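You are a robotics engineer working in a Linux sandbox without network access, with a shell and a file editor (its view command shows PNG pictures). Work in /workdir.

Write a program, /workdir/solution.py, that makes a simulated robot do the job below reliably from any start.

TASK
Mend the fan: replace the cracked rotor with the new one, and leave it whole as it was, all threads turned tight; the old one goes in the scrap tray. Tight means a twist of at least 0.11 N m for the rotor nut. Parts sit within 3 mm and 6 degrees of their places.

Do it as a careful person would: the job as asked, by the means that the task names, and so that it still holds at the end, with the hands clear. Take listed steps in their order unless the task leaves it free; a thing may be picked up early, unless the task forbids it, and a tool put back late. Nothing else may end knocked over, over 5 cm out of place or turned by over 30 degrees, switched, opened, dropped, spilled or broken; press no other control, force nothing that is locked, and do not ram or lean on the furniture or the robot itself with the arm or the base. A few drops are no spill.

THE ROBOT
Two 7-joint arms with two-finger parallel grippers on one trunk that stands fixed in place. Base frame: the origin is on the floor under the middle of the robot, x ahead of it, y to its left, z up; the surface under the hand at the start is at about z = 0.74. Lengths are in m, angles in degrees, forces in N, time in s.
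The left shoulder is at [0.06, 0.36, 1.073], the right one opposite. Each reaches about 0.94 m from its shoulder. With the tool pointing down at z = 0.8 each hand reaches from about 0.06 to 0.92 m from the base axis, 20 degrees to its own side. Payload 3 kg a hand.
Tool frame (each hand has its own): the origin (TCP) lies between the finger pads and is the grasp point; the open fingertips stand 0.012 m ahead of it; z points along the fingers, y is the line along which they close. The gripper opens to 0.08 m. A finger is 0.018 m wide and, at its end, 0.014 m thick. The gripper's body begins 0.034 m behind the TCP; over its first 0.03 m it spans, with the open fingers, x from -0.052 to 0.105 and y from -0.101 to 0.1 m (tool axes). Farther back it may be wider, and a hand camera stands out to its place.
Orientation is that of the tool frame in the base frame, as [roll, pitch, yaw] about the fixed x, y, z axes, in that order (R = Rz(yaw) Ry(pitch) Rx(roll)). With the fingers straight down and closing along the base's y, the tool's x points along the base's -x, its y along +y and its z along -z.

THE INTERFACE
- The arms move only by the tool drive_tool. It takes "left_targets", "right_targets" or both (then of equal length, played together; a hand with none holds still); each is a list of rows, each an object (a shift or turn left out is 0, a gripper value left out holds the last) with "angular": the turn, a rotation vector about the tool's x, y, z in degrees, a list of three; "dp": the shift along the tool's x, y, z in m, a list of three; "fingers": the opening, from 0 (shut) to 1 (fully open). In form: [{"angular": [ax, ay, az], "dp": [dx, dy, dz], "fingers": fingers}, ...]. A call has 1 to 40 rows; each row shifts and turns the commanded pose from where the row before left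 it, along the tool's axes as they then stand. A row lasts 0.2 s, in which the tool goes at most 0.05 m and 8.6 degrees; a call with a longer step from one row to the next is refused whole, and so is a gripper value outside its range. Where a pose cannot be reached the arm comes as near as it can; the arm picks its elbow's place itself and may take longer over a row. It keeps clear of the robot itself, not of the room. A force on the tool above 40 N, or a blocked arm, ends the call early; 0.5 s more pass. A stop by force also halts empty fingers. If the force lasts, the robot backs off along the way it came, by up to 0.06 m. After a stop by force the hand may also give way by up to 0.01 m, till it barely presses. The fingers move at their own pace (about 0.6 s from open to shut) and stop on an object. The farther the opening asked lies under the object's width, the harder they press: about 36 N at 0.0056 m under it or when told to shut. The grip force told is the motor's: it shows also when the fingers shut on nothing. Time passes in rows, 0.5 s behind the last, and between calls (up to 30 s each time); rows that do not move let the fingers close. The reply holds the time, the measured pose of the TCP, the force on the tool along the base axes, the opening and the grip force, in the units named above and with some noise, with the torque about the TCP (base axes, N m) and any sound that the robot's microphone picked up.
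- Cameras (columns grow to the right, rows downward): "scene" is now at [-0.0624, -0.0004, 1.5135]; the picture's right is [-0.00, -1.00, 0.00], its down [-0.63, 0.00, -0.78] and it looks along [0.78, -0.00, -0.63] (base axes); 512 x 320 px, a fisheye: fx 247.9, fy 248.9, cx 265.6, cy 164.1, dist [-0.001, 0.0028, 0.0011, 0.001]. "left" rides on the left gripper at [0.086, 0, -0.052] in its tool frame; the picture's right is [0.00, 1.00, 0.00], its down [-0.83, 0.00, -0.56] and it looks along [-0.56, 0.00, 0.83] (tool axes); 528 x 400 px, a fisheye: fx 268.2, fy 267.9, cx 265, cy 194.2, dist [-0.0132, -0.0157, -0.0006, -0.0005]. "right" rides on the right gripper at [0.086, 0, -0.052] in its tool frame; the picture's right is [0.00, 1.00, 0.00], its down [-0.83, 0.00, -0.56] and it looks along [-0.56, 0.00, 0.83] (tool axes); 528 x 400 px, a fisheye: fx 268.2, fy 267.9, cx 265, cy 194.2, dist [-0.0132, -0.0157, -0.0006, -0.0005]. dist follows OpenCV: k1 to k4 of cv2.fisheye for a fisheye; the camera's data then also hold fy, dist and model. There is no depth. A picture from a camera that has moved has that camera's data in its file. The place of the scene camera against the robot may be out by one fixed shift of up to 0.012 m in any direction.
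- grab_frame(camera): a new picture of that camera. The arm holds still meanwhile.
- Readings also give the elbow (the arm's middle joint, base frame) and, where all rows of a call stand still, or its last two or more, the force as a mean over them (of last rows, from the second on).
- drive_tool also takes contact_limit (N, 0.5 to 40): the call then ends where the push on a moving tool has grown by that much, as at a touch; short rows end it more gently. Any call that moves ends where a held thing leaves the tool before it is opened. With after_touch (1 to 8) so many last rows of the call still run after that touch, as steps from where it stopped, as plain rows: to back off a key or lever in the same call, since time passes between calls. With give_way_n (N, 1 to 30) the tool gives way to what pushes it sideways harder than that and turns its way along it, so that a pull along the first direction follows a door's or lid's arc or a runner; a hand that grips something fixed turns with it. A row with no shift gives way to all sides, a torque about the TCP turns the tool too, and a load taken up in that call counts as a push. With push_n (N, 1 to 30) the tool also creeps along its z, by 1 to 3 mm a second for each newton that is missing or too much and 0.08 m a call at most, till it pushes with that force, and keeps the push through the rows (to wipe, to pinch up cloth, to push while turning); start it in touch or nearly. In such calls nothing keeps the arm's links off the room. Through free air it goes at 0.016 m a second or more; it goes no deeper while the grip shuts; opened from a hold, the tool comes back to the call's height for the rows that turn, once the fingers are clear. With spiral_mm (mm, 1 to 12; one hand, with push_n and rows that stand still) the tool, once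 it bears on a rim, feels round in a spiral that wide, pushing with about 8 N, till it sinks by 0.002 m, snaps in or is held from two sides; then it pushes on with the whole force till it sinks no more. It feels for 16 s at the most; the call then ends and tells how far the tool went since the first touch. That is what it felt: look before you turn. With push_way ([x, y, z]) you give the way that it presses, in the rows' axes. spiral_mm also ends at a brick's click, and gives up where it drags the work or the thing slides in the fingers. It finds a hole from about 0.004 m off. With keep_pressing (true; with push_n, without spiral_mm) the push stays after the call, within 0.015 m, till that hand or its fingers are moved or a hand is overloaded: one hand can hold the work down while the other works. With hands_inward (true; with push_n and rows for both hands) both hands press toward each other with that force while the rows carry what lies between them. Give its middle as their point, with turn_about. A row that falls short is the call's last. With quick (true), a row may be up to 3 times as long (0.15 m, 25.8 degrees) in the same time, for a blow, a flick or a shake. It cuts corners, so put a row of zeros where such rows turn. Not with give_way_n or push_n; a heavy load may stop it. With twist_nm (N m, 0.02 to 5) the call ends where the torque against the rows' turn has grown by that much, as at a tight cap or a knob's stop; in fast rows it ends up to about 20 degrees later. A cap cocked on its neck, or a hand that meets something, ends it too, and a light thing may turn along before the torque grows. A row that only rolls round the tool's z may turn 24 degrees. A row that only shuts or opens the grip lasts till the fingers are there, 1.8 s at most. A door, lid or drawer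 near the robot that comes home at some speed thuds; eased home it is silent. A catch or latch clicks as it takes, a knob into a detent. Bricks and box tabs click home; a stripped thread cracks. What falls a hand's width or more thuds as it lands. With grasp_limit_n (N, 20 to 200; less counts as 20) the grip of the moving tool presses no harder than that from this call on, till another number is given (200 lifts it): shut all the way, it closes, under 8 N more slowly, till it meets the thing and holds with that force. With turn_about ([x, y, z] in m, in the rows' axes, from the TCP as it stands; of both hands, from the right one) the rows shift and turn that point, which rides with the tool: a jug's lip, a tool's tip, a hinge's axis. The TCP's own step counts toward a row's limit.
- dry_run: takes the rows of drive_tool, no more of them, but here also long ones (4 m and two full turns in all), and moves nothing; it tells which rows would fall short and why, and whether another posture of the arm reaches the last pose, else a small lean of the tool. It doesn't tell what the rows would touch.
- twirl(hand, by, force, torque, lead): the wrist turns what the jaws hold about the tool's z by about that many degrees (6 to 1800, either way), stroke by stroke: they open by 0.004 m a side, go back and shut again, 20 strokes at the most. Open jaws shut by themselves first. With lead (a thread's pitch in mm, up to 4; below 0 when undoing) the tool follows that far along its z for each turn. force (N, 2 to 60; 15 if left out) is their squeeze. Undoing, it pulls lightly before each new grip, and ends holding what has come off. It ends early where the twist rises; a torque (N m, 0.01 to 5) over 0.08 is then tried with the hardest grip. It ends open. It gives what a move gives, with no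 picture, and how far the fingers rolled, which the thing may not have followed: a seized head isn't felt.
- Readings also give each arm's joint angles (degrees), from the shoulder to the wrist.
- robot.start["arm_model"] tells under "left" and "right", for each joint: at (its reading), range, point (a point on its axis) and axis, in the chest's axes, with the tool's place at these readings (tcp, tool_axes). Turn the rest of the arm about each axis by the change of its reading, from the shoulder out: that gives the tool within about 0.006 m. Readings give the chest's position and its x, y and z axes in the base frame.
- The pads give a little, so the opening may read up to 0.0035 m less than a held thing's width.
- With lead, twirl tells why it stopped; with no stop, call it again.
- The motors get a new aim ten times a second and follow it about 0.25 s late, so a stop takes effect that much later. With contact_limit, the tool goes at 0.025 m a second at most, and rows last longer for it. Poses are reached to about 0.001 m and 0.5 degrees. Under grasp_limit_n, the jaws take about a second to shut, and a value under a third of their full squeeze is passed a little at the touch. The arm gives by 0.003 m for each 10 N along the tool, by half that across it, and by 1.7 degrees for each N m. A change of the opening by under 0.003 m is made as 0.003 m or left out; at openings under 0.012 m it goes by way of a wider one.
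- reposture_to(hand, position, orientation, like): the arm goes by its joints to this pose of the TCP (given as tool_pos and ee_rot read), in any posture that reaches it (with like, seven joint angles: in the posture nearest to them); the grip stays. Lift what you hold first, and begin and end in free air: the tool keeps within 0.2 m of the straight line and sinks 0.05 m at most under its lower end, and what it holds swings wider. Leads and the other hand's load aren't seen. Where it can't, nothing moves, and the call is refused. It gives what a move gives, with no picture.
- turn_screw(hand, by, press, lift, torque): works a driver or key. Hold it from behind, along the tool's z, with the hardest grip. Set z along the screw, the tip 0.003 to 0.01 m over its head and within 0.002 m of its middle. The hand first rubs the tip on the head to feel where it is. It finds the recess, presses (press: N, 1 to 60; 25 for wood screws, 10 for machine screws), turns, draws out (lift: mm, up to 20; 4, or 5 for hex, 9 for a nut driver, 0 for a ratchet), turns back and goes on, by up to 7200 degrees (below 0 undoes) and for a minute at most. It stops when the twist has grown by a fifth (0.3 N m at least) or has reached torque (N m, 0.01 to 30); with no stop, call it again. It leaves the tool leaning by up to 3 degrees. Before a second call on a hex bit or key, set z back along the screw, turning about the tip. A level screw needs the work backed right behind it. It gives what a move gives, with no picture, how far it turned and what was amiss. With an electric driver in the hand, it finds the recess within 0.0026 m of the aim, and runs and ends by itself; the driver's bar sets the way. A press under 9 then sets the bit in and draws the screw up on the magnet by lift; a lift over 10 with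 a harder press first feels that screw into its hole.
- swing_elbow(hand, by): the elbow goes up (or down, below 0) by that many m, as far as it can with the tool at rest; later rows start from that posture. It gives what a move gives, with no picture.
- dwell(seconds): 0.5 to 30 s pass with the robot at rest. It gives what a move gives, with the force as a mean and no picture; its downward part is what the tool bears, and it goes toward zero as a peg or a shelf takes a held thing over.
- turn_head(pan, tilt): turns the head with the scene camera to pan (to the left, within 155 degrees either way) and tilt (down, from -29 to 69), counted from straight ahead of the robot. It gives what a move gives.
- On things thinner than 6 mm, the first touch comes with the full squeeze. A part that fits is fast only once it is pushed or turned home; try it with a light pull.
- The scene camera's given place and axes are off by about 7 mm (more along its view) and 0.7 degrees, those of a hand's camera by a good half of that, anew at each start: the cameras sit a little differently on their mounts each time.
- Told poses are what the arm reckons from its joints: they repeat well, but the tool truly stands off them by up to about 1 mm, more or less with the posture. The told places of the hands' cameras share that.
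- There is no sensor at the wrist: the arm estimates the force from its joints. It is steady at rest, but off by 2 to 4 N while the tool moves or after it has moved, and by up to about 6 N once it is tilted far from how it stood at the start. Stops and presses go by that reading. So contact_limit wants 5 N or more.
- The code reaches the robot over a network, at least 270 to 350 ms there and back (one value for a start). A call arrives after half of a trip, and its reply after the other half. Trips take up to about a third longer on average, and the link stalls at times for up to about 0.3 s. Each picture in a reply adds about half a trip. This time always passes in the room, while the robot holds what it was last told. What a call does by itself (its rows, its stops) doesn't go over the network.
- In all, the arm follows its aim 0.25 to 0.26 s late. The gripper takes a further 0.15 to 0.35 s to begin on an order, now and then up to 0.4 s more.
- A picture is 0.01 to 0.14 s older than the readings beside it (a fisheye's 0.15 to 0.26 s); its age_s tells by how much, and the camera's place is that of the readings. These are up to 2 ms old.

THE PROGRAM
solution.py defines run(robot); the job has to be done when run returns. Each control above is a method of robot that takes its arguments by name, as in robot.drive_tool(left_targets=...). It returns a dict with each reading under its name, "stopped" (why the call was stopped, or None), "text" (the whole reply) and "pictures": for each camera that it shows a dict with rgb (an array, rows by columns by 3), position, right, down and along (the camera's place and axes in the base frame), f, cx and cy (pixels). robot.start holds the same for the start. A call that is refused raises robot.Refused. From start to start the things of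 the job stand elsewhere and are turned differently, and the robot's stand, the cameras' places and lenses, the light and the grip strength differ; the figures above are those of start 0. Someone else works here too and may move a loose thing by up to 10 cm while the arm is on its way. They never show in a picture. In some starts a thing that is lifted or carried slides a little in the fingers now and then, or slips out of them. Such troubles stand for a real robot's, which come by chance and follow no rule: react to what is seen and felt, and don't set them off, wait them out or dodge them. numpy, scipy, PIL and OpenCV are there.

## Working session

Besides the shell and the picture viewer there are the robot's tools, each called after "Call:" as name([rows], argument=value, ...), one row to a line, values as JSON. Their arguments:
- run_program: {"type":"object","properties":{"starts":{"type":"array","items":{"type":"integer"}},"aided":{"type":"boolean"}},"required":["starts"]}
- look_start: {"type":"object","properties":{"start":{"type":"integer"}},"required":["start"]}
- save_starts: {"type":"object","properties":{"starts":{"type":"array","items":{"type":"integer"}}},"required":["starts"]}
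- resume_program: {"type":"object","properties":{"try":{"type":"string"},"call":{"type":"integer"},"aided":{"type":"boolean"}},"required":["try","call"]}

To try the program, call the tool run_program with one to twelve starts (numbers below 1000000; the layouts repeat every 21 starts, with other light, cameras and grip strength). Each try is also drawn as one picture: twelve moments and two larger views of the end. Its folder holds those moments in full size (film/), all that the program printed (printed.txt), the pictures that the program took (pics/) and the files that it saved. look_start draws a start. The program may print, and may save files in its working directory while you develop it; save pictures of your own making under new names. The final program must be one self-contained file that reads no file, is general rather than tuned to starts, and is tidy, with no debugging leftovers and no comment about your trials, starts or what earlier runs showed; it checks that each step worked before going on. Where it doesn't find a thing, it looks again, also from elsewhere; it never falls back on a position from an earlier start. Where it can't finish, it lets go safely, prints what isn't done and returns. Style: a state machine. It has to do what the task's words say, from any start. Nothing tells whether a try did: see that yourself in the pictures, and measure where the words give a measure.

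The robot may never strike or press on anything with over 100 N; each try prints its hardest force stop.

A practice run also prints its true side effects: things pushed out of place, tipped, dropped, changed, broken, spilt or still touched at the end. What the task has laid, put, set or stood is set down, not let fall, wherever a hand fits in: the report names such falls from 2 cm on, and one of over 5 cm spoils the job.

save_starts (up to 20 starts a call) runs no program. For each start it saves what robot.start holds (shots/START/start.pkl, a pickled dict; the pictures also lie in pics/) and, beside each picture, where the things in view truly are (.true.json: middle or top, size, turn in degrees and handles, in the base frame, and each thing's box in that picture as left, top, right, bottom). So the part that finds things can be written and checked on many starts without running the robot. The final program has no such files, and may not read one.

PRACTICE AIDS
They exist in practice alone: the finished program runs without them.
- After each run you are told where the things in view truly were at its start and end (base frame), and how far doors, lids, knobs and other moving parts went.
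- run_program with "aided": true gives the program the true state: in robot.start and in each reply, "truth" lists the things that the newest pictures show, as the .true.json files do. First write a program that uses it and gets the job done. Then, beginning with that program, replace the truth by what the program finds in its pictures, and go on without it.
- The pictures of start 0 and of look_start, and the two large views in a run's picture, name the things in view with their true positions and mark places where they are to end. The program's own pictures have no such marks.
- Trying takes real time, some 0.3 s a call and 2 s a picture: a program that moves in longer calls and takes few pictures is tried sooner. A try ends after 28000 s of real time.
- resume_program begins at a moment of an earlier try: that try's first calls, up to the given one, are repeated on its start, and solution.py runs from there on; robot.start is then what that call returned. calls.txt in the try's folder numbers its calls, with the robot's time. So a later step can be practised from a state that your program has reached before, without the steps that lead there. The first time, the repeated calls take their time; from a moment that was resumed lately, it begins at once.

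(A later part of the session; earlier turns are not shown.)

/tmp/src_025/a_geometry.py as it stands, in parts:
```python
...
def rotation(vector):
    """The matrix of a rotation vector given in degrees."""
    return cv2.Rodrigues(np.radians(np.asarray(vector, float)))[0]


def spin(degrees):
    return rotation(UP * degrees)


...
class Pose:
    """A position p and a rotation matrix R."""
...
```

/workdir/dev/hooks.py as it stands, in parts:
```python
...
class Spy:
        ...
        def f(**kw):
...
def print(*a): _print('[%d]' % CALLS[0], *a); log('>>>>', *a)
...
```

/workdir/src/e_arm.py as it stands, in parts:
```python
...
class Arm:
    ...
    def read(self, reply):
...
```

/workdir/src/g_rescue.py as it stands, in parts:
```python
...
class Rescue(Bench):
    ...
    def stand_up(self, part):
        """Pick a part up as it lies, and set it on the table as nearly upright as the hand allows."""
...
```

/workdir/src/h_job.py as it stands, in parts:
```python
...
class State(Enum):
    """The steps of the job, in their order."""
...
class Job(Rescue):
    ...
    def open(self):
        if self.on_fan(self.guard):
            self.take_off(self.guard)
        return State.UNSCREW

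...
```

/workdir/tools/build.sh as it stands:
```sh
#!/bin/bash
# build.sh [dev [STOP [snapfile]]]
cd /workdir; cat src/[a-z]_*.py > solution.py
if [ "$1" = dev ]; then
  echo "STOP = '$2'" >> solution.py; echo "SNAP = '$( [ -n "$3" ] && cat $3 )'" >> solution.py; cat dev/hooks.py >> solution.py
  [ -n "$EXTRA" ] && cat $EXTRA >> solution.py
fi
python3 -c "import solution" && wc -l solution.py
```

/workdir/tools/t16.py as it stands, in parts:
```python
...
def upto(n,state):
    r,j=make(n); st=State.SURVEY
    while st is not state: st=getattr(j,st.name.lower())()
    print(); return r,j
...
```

Call:
resume_program(try="028_start8", call=208, aided=true)

```text
start 8: the program ran to its end; ended at 943 s after 74 calls; force stops 0; side effects: none; picture: runs/029_start8/film.png
truly, at the start (base frame, m): new rotor middle [0.843, -0.075, 0.754], turned -93.0 degrees; front fan guard middle [0.699, 0.15, 0.901], turned -90.0 degrees; rotor nut middle [0.71, 0.15, 0.891], turned -90.0 degrees; guard clip middle [0.611, 0.15, 0.89], turned -90.0 degrees; guard clip middle [0.76, 0.064, 0.89], turned -90.0 degrees; guard clip middle [0.76, 0.236, 0.89], turned -90.0 degrees; cracked rotor middle [0.71, 0.143, 0.866], turned -90.0 degrees; scrap tray top [0.805, -0.25, 0.744], turned -90.0 degrees; little desk fan middle [0.699, 0.15, 0.816], turned -90.0 degrees
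truly, at the end (base frame, m): new rotor middle [0.704, 0.153, 0.866], turned 151.0 degrees; front fan guard middle [0.656, 0.599, 0.763], turned -15.0 degrees; rotor nut middle [0.621, 0.45, 0.751], turned -147.0 degrees; guard clip middle [0.681, 0.349, 0.749], turned -119.0 degrees; guard clip middle [0.661, 0.406, 0.749], turned -30.0 degrees; guard clip middle [0.722, 0.41, 0.749], turned -14.0 degrees; cracked rotor middle [0.804, -0.256, 0.758], turned -105.0 degrees; scrap tray top [0.805, -0.25, 0.744], turned -90.0 degrees; little desk fan middle [0.699, 0.15, 0.816], turned -90.0 degrees; fan leaflet middle [1.07, 0.167, 0.873], turned -103.0 degrees
```

```bash
cd /workdir && grep -E "search|stand_up|hold|set_down|release|thud|>>>>" runs/029_start8/log.txt | grep -v grab_frame | cut -c1-170 | head -24; awk '/^[0-9]+ /{n=$1} /^      T/ {print n, $0}' runs/029_start8/log.txt | grep -o 'new rotor[^;]*' | uniq | tr '\n' ' '
cat > tools/t19.py <<'E'
# planning of stand_up for upside-down rotors
exec(open('/workdir/tools/t16.py').read().split('for n in sys.argv')[0])
for n in sys.argv[1:]:
    r,j=upto(n,State.MOUNT); f=j.fan.pose.p
    for off,yaw in (((-0.05,-0.15),20),((0.05,-0.2),70),((-0.12,-0.25),50),((-0.15,-0.08),100),((-0.1,-0.2),0)):
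        j.new.pose=Pose([f[0]+off[0],f[1]+off[1],0.768],spin(yaw)@rotation([180,0,0])); j.new.astray=True; t=time.time(); j.fan.pose=j.fan_home.pose
        try: j.stand_up(j.new)
        except Setback as e: print(e)
        print('fan',(j.fan.pose.p-f)[:2],'cpu %.0f'%(time.time()-t)); r.m=[]
E
tools/build.sh; timeout 550 python3 tools/t19.py 0 1 2>&1 | grep -v '^$' | cut -c1-220 | tail -30
```

```text
      search new rotor [0.7748 0.019  0.7684] yaw 13.6 tilt 179.4 [ 0.0108 -0.0021 -0.9999] q 0.90
187 788.2 R stand_up.travel.move [0.77,-0.0287,0.7936] [179.0,-47.9,85.9] [2.8,0.7,-0.6] Mz 0.12 o 0.0771 g 0.0 
188 789.3 R stand_up.travel.move [0.7698,-0.0285,0.7934] [179.0,-47.9,85.9] [2.7,0.6,-0.5] Mz 0.11 o 0.0771 g 0.1 
189 793.7 R recover.stand_up.feel [0.7706,-0.0281,0.759] [179.0,-47.9,85.8] [2.6,2.1,1.0] Mz 0.31 o 0.0771 g 0.1 
190 795.5 R stand_up.grasp.jaws [0.7706,-0.0281,0.7592] [179.0,-47.9,85.8] [2.6,1.9,1.0] Mz 0.31 o 0.0667 g 33.0 
191 798.9 R recover.stand_up.feel [0.7702,-0.0278,0.8097] [179.0,-47.8,85.9] [4.8,1.7,-3.5] Mz 0.29 o 0.0667 g 32.6 
      hold new rotor [38.5 -0.1 28.9] d [-0.  -0.2  0. ] [-0.1  0.4  0.8] [0.7739 0.0193 0.8188] yaw 144.7 tilt 179.7 q 0.84
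193 813.4 R set_down.travel.move [0.5769,-0.0764,0.9536] [-178.6,62.5,-103.7] [3.9,3.8,0.2] Mz 0.04 o 0.0658 g 29.6 
194 816.2 R set_down.travel.move [0.5763,-0.076,0.8746] [-178.6,62.5,-103.8] [3.1,1.8,-0.2] Mz 0.2 o 0.0658 g 30.8 
      hold new rotor [38.5 -0.1 28.9] d [0. 0. 0.] [0. 0. 0.] [ 0.579  -0.0686  0.8271] yaw 14.9 tilt 69.9 q 0.05
196 819.0 R park.set_down.feel [0.5774,-0.0755,0.8477] [-178.6,62.5,-103.8] [4.2,2.6,0.0] Mz 0.19 o 0.0658 g 29.9 
197 822.7 R set_down.sink.feel [0.5775,-0.0755,0.8271] [-178.6,62.5,-103.8] [4.6,3.7,0.9] Mz 0.18 o 0.0658 g 29.6 
198 823.9 R set_down.release.jaws [0.5774,-0.0754,0.8272] [-178.6,62.5,-103.8] [4.5,3.6,1.2] Mz 0.17 o 0.0777 g 0.0 
199 826.1 R set_down.release.move [0.5562,-0.1535,0.87] [-178.5,62.5,-103.7] [3.2,4.3,-0.9] Mz 0.0 o 0.0777 g 0.0 
      search new rotor [ 0.5846 -0.0501  0.7399] yaw 22.7 tilt 0.2 [-0.0035  0.0023  1.    ] q 0.99
      hold new rotor [ 0.2 -0.4 29.1] d [-0.1 -0.3 -0.1] [-0.1  0.   0. ] [ 0.5847 -0.0503  0.7401] yaw 22.5 tilt 0.1 q 0.87
      hold new rotor [ 0.4 -0.5 29.4] d [ 0.2 -0.2  0.3] [-0.   0.1  0.1] [0.7097 0.1503 0.9216] yaw 30.8 tilt 0.3 q 0.82
237 938.8 L mount.release.jaws [0.71,0.1511,0.8813] [179.6,0.0,165.7] [-0.8,1.1,1.3] Mz 0.18 o 0.0481 g 0.2 
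238 940.0 L mount.release.move [0.7106,0.1511,0.9109] [179.6,0.0,165.7] [-0.9,0.1,-0.7] Mz -0.12 o 0.0481 g 0.0 
new rotor [0.782,0.021,0.754] 25.0 180 new rotor [0.781,0.021,0.805] 24.0 180 new rotor [0.576,-0.029,0.854] 145.0 31 new rotor [0.579,-0.046,0.754] 142.0 0 new rotor [0.579,-0.047,0.754] 142.0 0 new rotor [0.704,0.153,0.935] 151.0 0 new rotor [0.704,0.153,0.866] 151.0 0 1664 solution.py
   r new rotor [-0.11 -0.22] ;dry 22    l clip [-0.03  0.24] ;dry 20    l clip [-0.09  0.24] ;dry 26    l clip [-0.03  0.3 ] ;   l guard [-0.05  0.44] ;   l nut [-0.09  0.3 ] ;   r cracked rotor [ 0.1 -0.4] ;
   grip right new rotor 0.0655 [ 0.652 -0.047  0.759] z [ 0.129  0.732 -0.669] x [0.116 0.659 0.743]    r new rotor [-0.11 -0.22] 70;fan [0. 0.] cpu 3
   grip left new rotor 0.0655 [ 0.713 -0.058  0.759] z [ 0.732  0.129 -0.669] x [0.659 0.116 0.743]    unreachable left (array([ 0.64 , -0.074,  1.06 ]), 0.54, 19.392, 66.117, -120.396) ['park', 'sd', 'set_down', 'travel
   l new rotor [-0.11 -0.24] 70;fan [0. 0.] cpu 3
   grip right new rotor 0.0655 [ 0.606 -0.145  0.758] z [-0.254  0.698 -0.669] x [-0.229  0.629  0.743]    r new rotor [-0.11 -0.22] 70;fan [0. 0.] cpu 3
   grip left new rotor 0.0655 [0.523 0.039 0.759] z [ 0.569  0.478 -0.669] x [0.513 0.43  0.743]    unreachable left (array([ 0.571, -0.037,  1.06 ]), 0.475, 17.062, 37.34, -92.306) ['park', 'sd', 'set_down', 'travel', '
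   l new rotor [-0.11 -0.24] 70;fan [0. 0.] cpu 3
   grip left new rotor 0.0655 [ 0.586 -0.092  0.758] z [ 0.372  0.644 -0.669] x [0.335 0.579 0.743]    l new rotor [-0.11 -0.24] 70;fan [0. 0.] cpu 3
   r new rotor [-0.12 -0.19] ;dry 31    l clip [-0.04  0.25] ;dry 22    l clip [0.02 0.25] ;dry 26    l clip [-0.04  0.19] ;   l guard [-0.04  0.43] ;   l nut [-0.1   0.25] ;   r cracked rotor [ 0.09 -0.4 ] ;
   grip right new rotor 0.0655 [ 0.702 -0.097  0.758] z [ 0.129  0.732 -0.669] x [0.116 0.659 0.743]    r new rotor [-0.12 -0.19] 70;fan [0. 0.] cpu 4
   grip left new rotor 0.0655 [ 0.763 -0.108  0.759] z [ 0.732  0.129 -0.669] x [0.659 0.116 0.743]    unreachable left (array([ 0.666, -0.12 ,  1.06 ]), 0.574, 16.908, 87.161, -101.12) ['park', 'sd', 'set_down', 'travel
   l new rotor [-0.12 -0.23] 70;fan [0. 0.] cpu 1
   grip right new rotor 0.0655 [ 0.656 -0.195  0.758] z [-0.254  0.698 -0.669] x [-0.229  0.629  0.743]    r new rotor [-0.12 -0.19] 70;fan [0. 0.] cpu 4
   grip left new rotor 0.0655 [ 0.573 -0.011  0.759] z [ 0.569  0.478 -0.669] x [0.513 0.43  0.743]    unreachable left (array([ 0.627, -0.103,  1.06 ]), 0.539, 16.891, 85.522, -91.032) ['park', 'sd', 'set_down', 'travel
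   l new rotor [-0.12 -0.23] 70;fan [0. 0.] cpu 1
   grip right new rotor 0.0655 [ 0.636 -0.142  0.758] z [ 0.372  0.644 -0.669] x [0.335 0.579 0.743]    r new rotor [-0.12 -0.19] 70;fan [0. 0.] cpu 4
```

```bash
cd /workdir && tools/build.sh && rm -rf /tmp/src_030 && cp -r src /tmp/src_030 && tail -3 solution.py && awk 'length>120' solution.py | wc -l; md5sum solution.py
```

```text
1664 solution.py
def run(robot):
    Job(robot).run()

0
0392a55407b6146548d86f34650415f9  solution.py
```

Call:
run_program(starts=[124,125,126,127,128,129,130,131,132,133,138,139])

```text
start 124: the program ran to its end; ended at 1046 s after 336 calls; force stops 0; side effects: none; picture: runs/030_start124/film.png
truly, at the start (base frame, m): new rotor middle [0.645, -0.037, 0.754], turned -91.0 degrees; front fan guard middle [0.699, 0.15, 0.901], turned -90.0 degrees; rotor nut middle [0.71, 0.15, 0.891], turned -90.0 degrees; guard clip middle [0.611, 0.15, 0.89], turned -90.0 degrees; guard clip middle [0.76, 0.064, 0.89], turned -90.0 degrees; guard clip middle [0.76, 0.236, 0.89], turned -90.0 degrees; cracked rotor middle [0.71, 0.143, 0.866], turned -90.0 degrees; scrap tray top [0.805, -0.25, 0.744], turned -90.0 degrees; little desk fan middle [0.699, 0.15, 0.816], turned -90.0 degrees; scrap tray middle [0.805, -0.25, 0.752], turned -90.0 degrees
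truly, at the end (base frame, m): new rotor middle [0.708, 0.141, 0.866], turned -96.0 degrees; front fan guard middle [0.697, 0.149, 0.901], turned -96.0 degrees; rotor nut middle [0.709, 0.149, 0.891], turned 168.0 degrees; guard clip middle [0.61, 0.159, 0.89], turned -139.0 degrees; guard clip middle [0.749, 0.058, 0.89], turned -78.0 degrees; guard clip middle [0.767, 0.229, 0.89], turned 59.0 degrees; cracked rotor middle [0.803, -0.257, 0.758], turned -104.0 degrees; scrap tray top [0.805, -0.25, 0.744], turned -90.0 degrees; little desk fan middle [0.698, 0.15, 0.816], turned -96.0 degrees
While trying to pull the clips off: the fingers did not get round a clip.
The fan is mended and the cracked rotor is in the tray.

start 125: the program ran to its end; ended at 1132 s after 363 calls; force stops 0; side effects: none; picture: runs/030_start125/film.png
truly, at the start (base frame, m): new rotor middle [0.78, -0.007, 0.754], turned -71.0 degrees; front fan guard middle [0.699, 0.2, 0.901], turned -90.0 degrees; rotor nut middle [0.71, 0.2, 0.891], turned -90.0 degrees; guard clip middle [0.611, 0.2, 0.89], turned -90.0 degrees; guard clip middle [0.76, 0.114, 0.89], turned -90.0 degrees; guard clip middle [0.76, 0.286, 0.89], turned -90.0 degrees; cracked rotor middle [0.71, 0.193, 0.866], turned -90.0 degrees; scrap tray top [0.805, -0.2, 0.744], turned -90.0 degrees; little desk fan middle [0.699, 0.2, 0.816], turned -90.0 degrees
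truly, at the end (base frame, m): new rotor middle [0.708, 0.195, 0.866], turned -91.0 degrees; front fan guard middle [0.697, 0.202, 0.901], turned -91.0 degrees; rotor nut middle [0.708, 0.202, 0.891], turned -174.0 degrees; guard clip middle [0.609, 0.204, 0.89], turned -131.0 degrees; guard clip middle [0.756, 0.115, 0.89], turned -88.0 degrees; guard clip middle [0.76, 0.286, 0.89], turned 5.0 degrees; cracked rotor middle [0.798, -0.204, 0.758], turned -165.0 degrees; scrap tray top [0.805, -0.2, 0.744], turned -90.0 degrees; little desk fan middle [0.698, 0.202, 0.816], turned -91.0 degrees
While trying to bring the new rotor within reach: the new rotor slipped out of the fingers.
The fan is mended and the cracked rotor is in the tray.

start 126: the program ran to its end; ended at 1046 s after 347 calls; force stops 0; side effects: none; picture: runs/030_start126/film.png
truly, at the start (base frame, m): new rotor middle [0.751, -0.03, 0.754], turned 89.0 degrees; front fan guard middle [0.699, 0.15, 0.901], turned -90.0 degrees; rotor nut middle [0.71, 0.15, 0.891], turned -90.0 degrees; guard clip middle [0.611, 0.15, 0.89], turned -90.0 degrees; guard clip middle [0.76, 0.064, 0.89], turned -90.0 degrees; guard clip middle [0.76, 0.236, 0.89], turned -90.0 degrees; cracked rotor middle [0.71, 0.143, 0.866], turned -90.0 degrees; scrap tray top [0.805, -0.25, 0.744], turned -90.0 degrees; little desk fan middle [0.699, 0.15, 0.816], turned -90.0 degrees; scrap tray middle [0.805, -0.25, 0.752], turned -90.0 degrees
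truly, at the end (base frame, m): new rotor middle [0.716, 0.155, 0.866], turned 29.0 degrees; front fan guard middle [0.698, 0.153, 0.901], turned -91.0 degrees; rotor nut middle [0.709, 0.152, 0.891], turned -179.0 degrees; guard clip middle [0.61, 0.155, 0.89], turned -149.0 degrees; guard clip middle [0.756, 0.065, 0.89], turned -73.0 degrees; guard clip middle [0.761, 0.236, 0.89], turned 54.0 degrees; cracked rotor middle [0.801, -0.257, 0.758], turned -104.0 degrees; scrap tray top [0.805, -0.25, 0.744], turned -90.0 degrees; little desk fan middle [0.699, 0.152, 0.816], turned -91.0 degrees
The fan is mended and the cracked rotor is in the tray.

start 127: the program ran to its end; ended at 1271 s after 411 calls; force stops 0; side effects: none; picture: runs/030_start127/film.png
truly, at the start (base frame, m): new rotor middle [0.775, -0.111, 0.754], turned 13.0 degrees; front fan guard middle [0.749, 0.1, 0.901], turned -90.0 degrees; rotor nut middle [0.76, 0.1, 0.891], turned -90.0 degrees; guard clip middle [0.661, 0.1, 0.89], turned -90.0 degrees; guard clip middle [0.81, 0.014, 0.89], turned -90.0 degrees; guard clip middle [0.81, 0.186, 0.89], turned -90.0 degrees; cracked rotor middle [0.76, 0.093, 0.866], turned -90.0 degrees; scrap tray top [0.855, -0.3, 0.744], turned -90.0 degrees; little desk fan middle [0.749, 0.1, 0.816], turned -90.0 degrees
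truly, at the end (base frame, m): new rotor middle [0.766, 0.101, 0.866], turned 25.0 degrees; front fan guard middle [0.748, 0.098, 0.901], turned -95.0 degrees; rotor nut middle [0.759, 0.099, 0.891], turned -41.0 degrees; guard clip middle [0.661, 0.108, 0.89], turned -100.0 degrees; guard clip middle [0.801, 0.009, 0.89], turned 62.0 degrees; guard clip middle [0.816, 0.18, 0.89], turned 60.0 degrees; cracked rotor middle [0.852, -0.307, 0.758], turned -119.0 degrees; scrap tray top [0.855, -0.3, 0.744], turned -90.0 degrees
While trying to put the new rotor on: the new rotor did not come to its seat.
The fan is mended and the cracked rotor is in the tray.

start 128: the program ran to its end; ended at 1246 s after 407 calls; force stops 0; side effects: none; picture: runs/030_start128/film.png
truly, at the start (base frame, m): new rotor middle [0.755, -0.098, 0.754], turned 177.0 degrees; front fan guard middle [0.699, 0.1, 0.901], turned -90.0 degrees; rotor nut middle [0.71, 0.1, 0.891], turned -90.0 degrees; guard clip middle [0.611, 0.1, 0.89], turned -90.0 degrees; guard clip middle [0.76, 0.014, 0.89], turned -90.0 degrees; guard clip middle [0.76, 0.186, 0.89], turned -90.0 degrees; cracked rotor middle [0.71, 0.093, 0.866], turned -90.0 degrees; scrap tray top [0.805, -0.3, 0.744], turned -90.0 degrees; little desk fan middle [0.699, 0.1, 0.816], turned -90.0 degrees; scrap tray middle [0.805, -0.3, 0.752], turned -90.0 degrees
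truly, at the end (base frame, m): new rotor middle [0.697, 0.099, 0.866], turned 152.0 degrees; front fan guard middle [0.692, 0.096, 0.901], turned -89.0 degrees; rotor nut middle [0.703, 0.096, 0.891], turned 113.0 degrees; guard clip middle [0.604, 0.093, 0.89], turned 172.0 degrees; guard clip middle [0.755, 0.011, 0.89], turned -71.0 degrees; guard clip middle [0.751, 0.183, 0.89], turned -165.0 degrees; cracked rotor middle [0.806, -0.309, 0.758], turned -104.0 degrees; scrap tray top [0.805, -0.3, 0.744], turned -90.0 degrees; scrap tray middle [0.805, -0.3, 0.752], turned -90.0 degrees
While trying to press the clips home: the clip is no longer where it was.
While trying to press the clips home: the clip did not come to its seat.
The fan is mended and the cracked rotor is in the tray.

start 129: the program ran to its end; ended at 1040 s after 343 calls; force stops 0; side effects: none; picture: runs/030_start129/film.png
truly, at the start (base frame, m): new rotor middle [0.755, -0.103, 0.754], turned 121.0 degrees; front fan guard middle [0.699, 0.1, 0.901], turned -90.0 degrees; rotor nut middle [0.71, 0.1, 0.891], turned -90.0 degrees; guard clip middle [0.611, 0.1, 0.89], turned -90.0 degrees; guard clip middle [0.76, 0.014, 0.89], turned -90.0 degrees; guard clip middle [0.76, 0.186, 0.89], turned -90.0 degrees; cracked rotor middle [0.71, 0.093, 0.866], turned -90.0 degrees; scrap tray top [0.805, -0.3, 0.744], turned -90.0 degrees; little desk fan middle [0.699, 0.1, 0.816], turned -90.0 degrees
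truly, at the end (base frame, m): new rotor middle [0.704, 0.108, 0.866], turned 144.0 degrees; front fan guard middle [0.698, 0.104, 0.901], turned -96.0 degrees; rotor nut middle [0.71, 0.103, 0.891], turned 168.0 degrees; guard clip middle [0.611, 0.114, 0.89], turned -148.0 degrees; guard clip middle [0.749, 0.012, 0.89], turned -79.0 degrees; guard clip middle [0.769, 0.182, 0.89], turned -172.0 degrees; cracked rotor middle [0.803, -0.307, 0.758], turned -120.0 degrees; scrap tray top [0.805, -0.3, 0.744], turned -90.0 degrees; scrap tray middle [0.805, -0.3, 0.752], turned -90.0 degrees
The fan is mended and the cracked rotor is in the tray.

start 130: the program ran to its end; ended at 1187 s after 389 calls; force stops 0; side effects: none; picture: runs/030_start130/film.png
truly, at the start (base frame, m): new rotor middle [0.896, 0.136, 0.754], turned 177.0 degrees; front fan guard middle [0.699, 0.25, 0.901], turned -90.0 degrees; rotor nut middle [0.71, 0.25, 0.891], turned -90.0 degrees; guard clip middle [0.611, 0.25, 0.89], turned -90.0 degrees; guard clip middle [0.76, 0.164, 0.89], turned -90.0 degrees; guard clip middle [0.76, 0.336, 0.89], turned -90.0 degrees; cracked rotor middle [0.71, 0.243, 0.866], turned -90.0 degrees; scrap tray top [0.805, -0.15, 0.744], turned -90.0 degrees; little desk fan middle [0.699, 0.25, 0.816], turned -90.0 degrees; scrap tray middle [0.805, -0.15, 0.752], turned -90.0 degrees
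truly, at the end (base frame, m): new rotor middle [0.703, 0.253, 0.866], turned 147.0 degrees; front fan guard middle [0.698, 0.25, 0.901], turned -93.0 degrees; rotor nut middle [0.709, 0.25, 0.891], turned -78.0 degrees; guard clip middle [0.61, 0.255, 0.89], turned -158.0 degrees; guard clip middle [0.755, 0.162, 0.89], turned -74.0 degrees; guard clip middle [0.763, 0.333, 0.89], turned 11.0 degrees; cracked rotor middle [0.806, -0.159, 0.758], turned -90.0 degrees; scrap tray top [0.805, -0.15, 0.744], turned -90.0 degrees; little desk fan middle [0.699, 0.25, 0.816], turned -93.0 degrees
The fan is mended and the cracked rotor is in the tray.

start 131: the program ran to its end; ended at 1048 s after 327 calls; force stops 0; side effects: none; picture: runs/030_start131/film.png
truly, at the start (base frame, m): new rotor middle [0.697, 0.005, 0.754], turned -99.0 degrees; front fan guard middle [0.699, 0.2, 0.901], turned -90.0 degrees; rotor nut middle [0.71, 0.2, 0.891], turned -90.0 degrees; guard clip middle [0.611, 0.2, 0.89], turned -90.0 degrees; guard clip middle [0.76, 0.114, 0.89], turned -90.0 degrees; guard clip middle [0.76, 0.286, 0.89], turned -90.0 degrees; cracked rotor middle [0.71, 0.193, 0.866], turned -90.0 degrees; scrap tray top [0.805, -0.2, 0.744], turned -90.0 degrees; scrap tray middle [0.805, -0.2, 0.752], turned -90.0 degrees; little desk fan middle [0.699, 0.2, 0.816], turned -90.0 degrees
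truly, at the end (base frame, m): new rotor middle [0.703, 0.202, 0.866], turned 149.0 degrees; front fan guard middle [0.697, 0.199, 0.901], turned -91.0 degrees; rotor nut middle [0.709, 0.199, 0.891], turned 78.0 degrees; guard clip middle [0.61, 0.2, 0.89], turned -110.0 degrees; guard clip middle [0.757, 0.113, 0.89], turned -87.0 degrees; guard clip middle [0.759, 0.284, 0.89], turned 43.0 degrees; cracked rotor middle [0.8, -0.204, 0.758], turned -165.0 degrees; scrap tray top [0.805, -0.2, 0.744], turned -90.0 degrees; little desk fan middle [0.698, 0.199, 0.816], turned -91.0 degrees
While trying to press the clips home: the clip is no longer where it was.
The fan is mended and the cracked rotor is in the tray.

start 132: the program ran to its end; ended at 1751 s after 547 calls; force stops 0; side effects: none; picture: runs/030_start132/film.png
truly, at the start (base frame, m): new rotor middle [0.695, -0.092, 0.754], turned 88.0 degrees; front fan guard middle [0.749, 0.1, 0.901], turned -90.0 degrees; rotor nut middle [0.76, 0.1, 0.891], turned -90.0 degrees; guard clip middle [0.661, 0.1, 0.89], turned -90.0 degrees; guard clip middle [0.81, 0.014, 0.89], turned -90.0 degrees; guard clip middle [0.81, 0.186, 0.89], turned -90.0 degrees; cracked rotor middle [0.76, 0.093, 0.866], turned -90.0 degrees; scrap tray top [0.855, -0.3, 0.744], turned -90.0 degrees; little desk fan middle [0.749, 0.1, 0.816], turned -90.0 degrees
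truly, at the end (base frame, m): new rotor middle [0.767, 0.105, 0.866], turned 33.0 degrees; front fan guard middle [0.749, 0.101, 0.901], turned -87.0 degrees; rotor nut middle [0.761, 0.101, 0.891], turned -30.0 degrees; guard clip middle [0.662, 0.096, 0.89], turned 132.0 degrees; guard clip middle [0.814, 0.017, 0.89], turned -58.0 degrees; guard clip middle [0.806, 0.189, 0.89], turned -38.0 degrees; cracked rotor middle [0.853, -0.306, 0.758], turned -120.0 degrees; scrap tray top [0.855, -0.3, 0.744], turned -90.0 degrees
While trying to press the clips home: the clip slipped out of the fingers.
While trying to press the clips home: a clip did not snap home.
While trying to press the clips home: the clip slipped out of the fingers.
The fan is mended and the cracked rotor is in the tray.

start 133: the program ran to its end; ended at 1091 s after 362 calls; force stops 0; side effects: none; picture: runs/030_start133/film.png
truly, at the start (base frame, m): new rotor middle [0.817, -0.01, 0.754], turned -73.0 degrees; front fan guard middle [0.699, 0.2, 0.901], turned -90.0 degrees; rotor nut middle [0.71, 0.2, 0.891], turned -90.0 degrees; guard clip middle [0.611, 0.2, 0.89], turned -90.0 degrees; guard clip middle [0.76, 0.114, 0.89], turned -90.0 degrees; guard clip middle [0.76, 0.286, 0.89], turned -90.0 degrees; cracked rotor middle [0.71, 0.193, 0.866], turned -90.0 degrees; scrap tray top [0.805, -0.2, 0.744], turned -90.0 degrees; little desk fan middle [0.699, 0.2, 0.816], turned -90.0 degrees; scrap tray middle [0.805, -0.2, 0.752], turned -90.0 degrees
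truly, at the end (base frame, m): new rotor middle [0.705, 0.192, 0.866], turned -95.0 degrees; front fan guard middle [0.694, 0.2, 0.901], turned -96.0 degrees; rotor nut middle [0.705, 0.199, 0.891], turned 175.0 degrees; guard clip middle [0.607, 0.208, 0.89], turned -128.0 degrees; guard clip middle [0.747, 0.109, 0.89], turned -91.0 degrees; guard clip middle [0.762, 0.28, 0.89], turned 7.0 degrees; cracked rotor middle [0.799, -0.204, 0.758], turned -165.0 degrees; scrap tray top [0.805, -0.2, 0.744], turned -90.0 degrees; little desk fan middle [0.695, 0.2, 0.816], turned -95.0 degrees
While trying to pull the clips off: the fingers did not get round a clip.
The fan is mended and the cracked rotor is in the tray.

start 138: the program ran to its end; ended at 2861 s after 854 calls; force stops 0; side effects: none; picture: runs/030_start138/film.png
truly, at the start (base frame, m): new rotor middle [0.765, -0.092, 0.754], turned -2.0 degrees; front fan guard middle [0.699, 0.1, 0.901], turned -90.0 degrees; rotor nut middle [0.71, 0.1, 0.891], turned -90.0 degrees; guard clip middle [0.611, 0.1, 0.89], turned -90.0 degrees; guard clip middle [0.76, 0.014, 0.89], turned -90.0 degrees; guard clip middle [0.76, 0.186, 0.89], turned -90.0 degrees; cracked rotor middle [0.71, 0.093, 0.866], turned -90.0 degrees; scrap tray top [0.805, -0.3, 0.744], turned -90.0 degrees; scrap tray middle [0.805, -0.3, 0.752], turned -90.0 degrees; little desk fan middle [0.699, 0.1, 0.816], turned -90.0 degrees
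truly, at the end (base frame, m): new rotor middle [0.585, -0.118, 0.754], turned -45.0 degrees; front fan guard middle [0.659, 0.559, 0.763], turned -16.0 degrees; rotor nut middle [0.661, 0.289, 0.751], turned 155.0 degrees; guard clip middle [0.664, 0.408, 0.749], turned -134.0 degrees; guard clip middle [0.661, 0.348, 0.749], turned -59.0 degrees; guard clip middle [0.722, 0.351, 0.749], turned -14.0 degrees; cracked rotor middle [0.71, 0.093, 0.866], turned -89.0 degrees; scrap tray top [0.805, -0.3, 0.744], turned -90.0 degrees; scrap tray middle [0.805, -0.3, 0.752], turned -90.0 degrees
While trying to take the cracked rotor off: the cracked rotor is not to be seen.
While trying to take the cracked rotor off: the cracked rotor is lost.
While trying to take the cracked rotor off: the cracked rotor is lost.
While trying to take the cracked rotor off: the cracked rotor is lost.
While trying to take the cracked rotor off: the cracked rotor is lost.
While trying to take the cracked rotor off: the cracked rotor is lost.
While trying to take the cracked rotor off: the cracked rotor is lost.
While trying to take the cracked rotor off: the cracked rotor is lost.
Not done: take the cracked rotor off; put the new rotor on; turn the nut on tight; put the guard back; press the clips home; lay the cracked rotor in the scrap tray.

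start 139: the program ran to its end; ended at 1037 s after 349 calls; force stops 0; side effects: none; picture: runs/030_start139/film.png
truly, at the start (base frame, m): new rotor middle [0.745, 0.056, 0.754], turned -79.0 degrees; front fan guard middle [0.749, 0.25, 0.901], turned -90.0 degrees; rotor nut middle [0.76, 0.25, 0.891], turned -90.0 degrees; guard clip middle [0.661, 0.25, 0.89], turned -90.0 degrees; guard clip middle [0.81, 0.164, 0.89], turned -90.0 degrees; guard clip middle [0.81, 0.336, 0.89], turned -90.0 degrees; cracked rotor middle [0.76, 0.243, 0.866], turned -90.0 degrees; scrap tray top [0.855, -0.15, 0.744], turned -90.0 degrees; little desk fan middle [0.749, 0.25, 0.816], turned -90.0 degrees; scrap tray middle [0.855, -0.15, 0.752], turned -90.0 degrees
truly, at the end (base frame, m): new rotor middle [0.758, 0.241, 0.866], turned -90.0 degrees; front fan guard middle [0.746, 0.249, 0.901], turned -90.0 degrees; rotor nut middle [0.758, 0.249, 0.891], turned 152.0 degrees; guard clip middle [0.659, 0.248, 0.89], turned -142.0 degrees; guard clip middle [0.808, 0.163, 0.89], turned -79.0 degrees; guard clip middle [0.807, 0.335, 0.89], turned -93.0 degrees; cracked rotor middle [0.858, -0.159, 0.758], turned -60.0 degrees; scrap tray top [0.855, -0.15, 0.744], turned -90.0 degrees; little desk fan middle [0.747, 0.249, 0.816], turned -90.0 degrees
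The fan is mended and the cracked rotor is in the tray.
```

```bash
cd /workdir; ls; ls runs 2>/dev/null | tail; md5sum solution.py; cat tools/vt.py; cat tools/pic.py
```

```text
dev
pics
runs
shots
solution.py
src
start0
tools
view
030_start126
030_start127
030_start128
030_start129
030_start130
030_start131
030_start132
030_start133
030_start138
030_start139
0392a55407b6146548d86f34650415f9  solution.py
import json,glob,sys,time
exec(''.join(open('/workdir/src/%s.py'%n).read() for n in ('a_geometry','b_shapes','c_vision')))
np.set_printoptions(suppress=True,precision=4,linewidth=200)
CAM=Pose([0.086,0,-0.052],np.column_stack([[0,1,0],[-math.cos(math.radians(34.2)),0,-math.sin(math.radians(34.2))],[-math.sin(math.radians(34.2)),0,math.cos(math.radians(34.2))]]))
def V(f,mount=Pose(),opening=0.08):
    d=json.load(open(f[:-4]+'.json')); d['rgb']=cv2.imread(f)[:,:,::-1].copy()
    told=Pose(d['position'],Rotation.from_matrix(np.column_stack([d[k] for k in ('right','down','along')])).as_matrix())
    v=View(d,told@CAM.inverse(),opening,mount); v.f=f; return v
def draw(v,shape,pose,S=2,crop=None):
    im=cv2.resize(v.picture['rgb'][:,:,::-1]*(0.6+0.4*v.clear[...,None]),None,fx=S,fy=S,interpolation=cv2.INTER_CUBIC).clip(0,255).astype(np.uint8)
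    P,uv,n,sure=v.edges(shape,pose,1.5); q=v.project(pose(P)); m=np.abs(((q-uv)*n).sum(1))
    for a,s,e in zip(q,sure[:,0],m):
        cv2.circle(im,tuple(int(x) for x in ((a+0.5)*S-0.5)*16),14,(0,255,0) if s>0.3 and e<0.9 else (255,0,255) if s>0.3 else (255,0,0),-1,cv2.LINE_AA,4)
    if crop and len(q):
        c=((q.min(0)+q.max(0))/2*S); h=int((q.max(0)-q.min(0)).max()*S*0.6)+8
        im=cv2.resize(cv2.getRectSubPix(im,(2*h,2*h),tuple(c)),(crop,crop))
    elif crop: im=cv2.resize(im,(crop,crop))
    cv2.putText(im,'/'.join(v.f.split('/')[-3::2]),(2,12),0,0.4,(0,255,255))
    return im
def sheet(ims,cols,name='a'):
    ims=list(ims)+[np.zeros_like(ims[0])]*(-len(ims)%cols)
    cv2.imwrite('/workdir/view/%s.png'%name,np.vstack([np.hstack(ims[i:i+cols]) for i in range(0,len(ims),cols)]))
def sh(p): return '%s yaw %.2f tilt %.2f'%(p.p,p.yaw,p.tilt)
def shm(m): return '%s %s'%((m.p*1000).round(2),Rotation.from_matrix(m.R).as_rotvec(degrees=True).round(2))
sys.path.insert(0,'/workdir/tools'); from pic import path as picpath
import re,ast
def RV(spec):
    """view of run/start:call with the run's mount and opening"""
    f=picpath(spec); side=f[:-4].split('_')[-1]; call=int(spec.split(':')[1]); mount=None; op=0.08
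    for l in open('/'.join(f.split('/')[:-2])+'/log.txt'):
        m=re.match(r' +mount %s (\[.*?\]) (\[.*?\])'%side,l)
        if m: mount=Pose(np.array(ast.literal_eval(m[1]))/1000,rotation(ast.literal_eval(m[2])))
        m=re.match(r'(\d+) \S+ %s .* o (\S+) g'%side[0].upper(),l)
        if m and int(m[1])<=call: op=float(m[2]); w=l.split(); tool=Pose(eval(w[4]),Rotation.from_euler('xyz',eval(w[5]),degrees=True).as_matrix())
    v=V(f,mount,op); v=View(v.picture,tool,op,mount); v.f='a/'+spec.split('/')[0]+'/b/'+spec.split('/')[1]; return v
# pic.py cols scale run:call ...  -> view/a.png
import sys,cv2,numpy as np,glob,re
def path(spec):
    run,call=spec.split(':'); d=glob.glob(f'/workdir/runs/{run.replace("/","_start")}')[0]
    n=sum(1 for l in open(d+'/calls.txt') if 'grab_frame' in l and int(l.split()[0])<=int(call))
    fs=sorted(f for f in glob.glob(d+'/pics/*.png') if '/000_' not in f)
    tot=sum(1 for l in open(d+'/calls.txt') if 'grab_frame' in l)
    return fs[n-1-(tot-len(fs))]
if __name__=='__main__':
    cols,S=int(sys.argv[1]),float(sys.argv[2]); ims=[]
    for s in sys.argv[3:]:
        f=path(s); print(s,f); im=cv2.resize(cv2.imread(f),(int(528*S),int(400*S))); cv2.putText(im,s,(2,14),0,0.5,(0,255,255)); ims.append(im)
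    ims+=[np.zeros_like(ims[0])]*(-len(ims)%cols)
    cv2.imwrite('/workdir/view/a.png',np.vstack([np.hstack(ims[i:i+cols]) for i in range(0,len(ims),cols)]))
```

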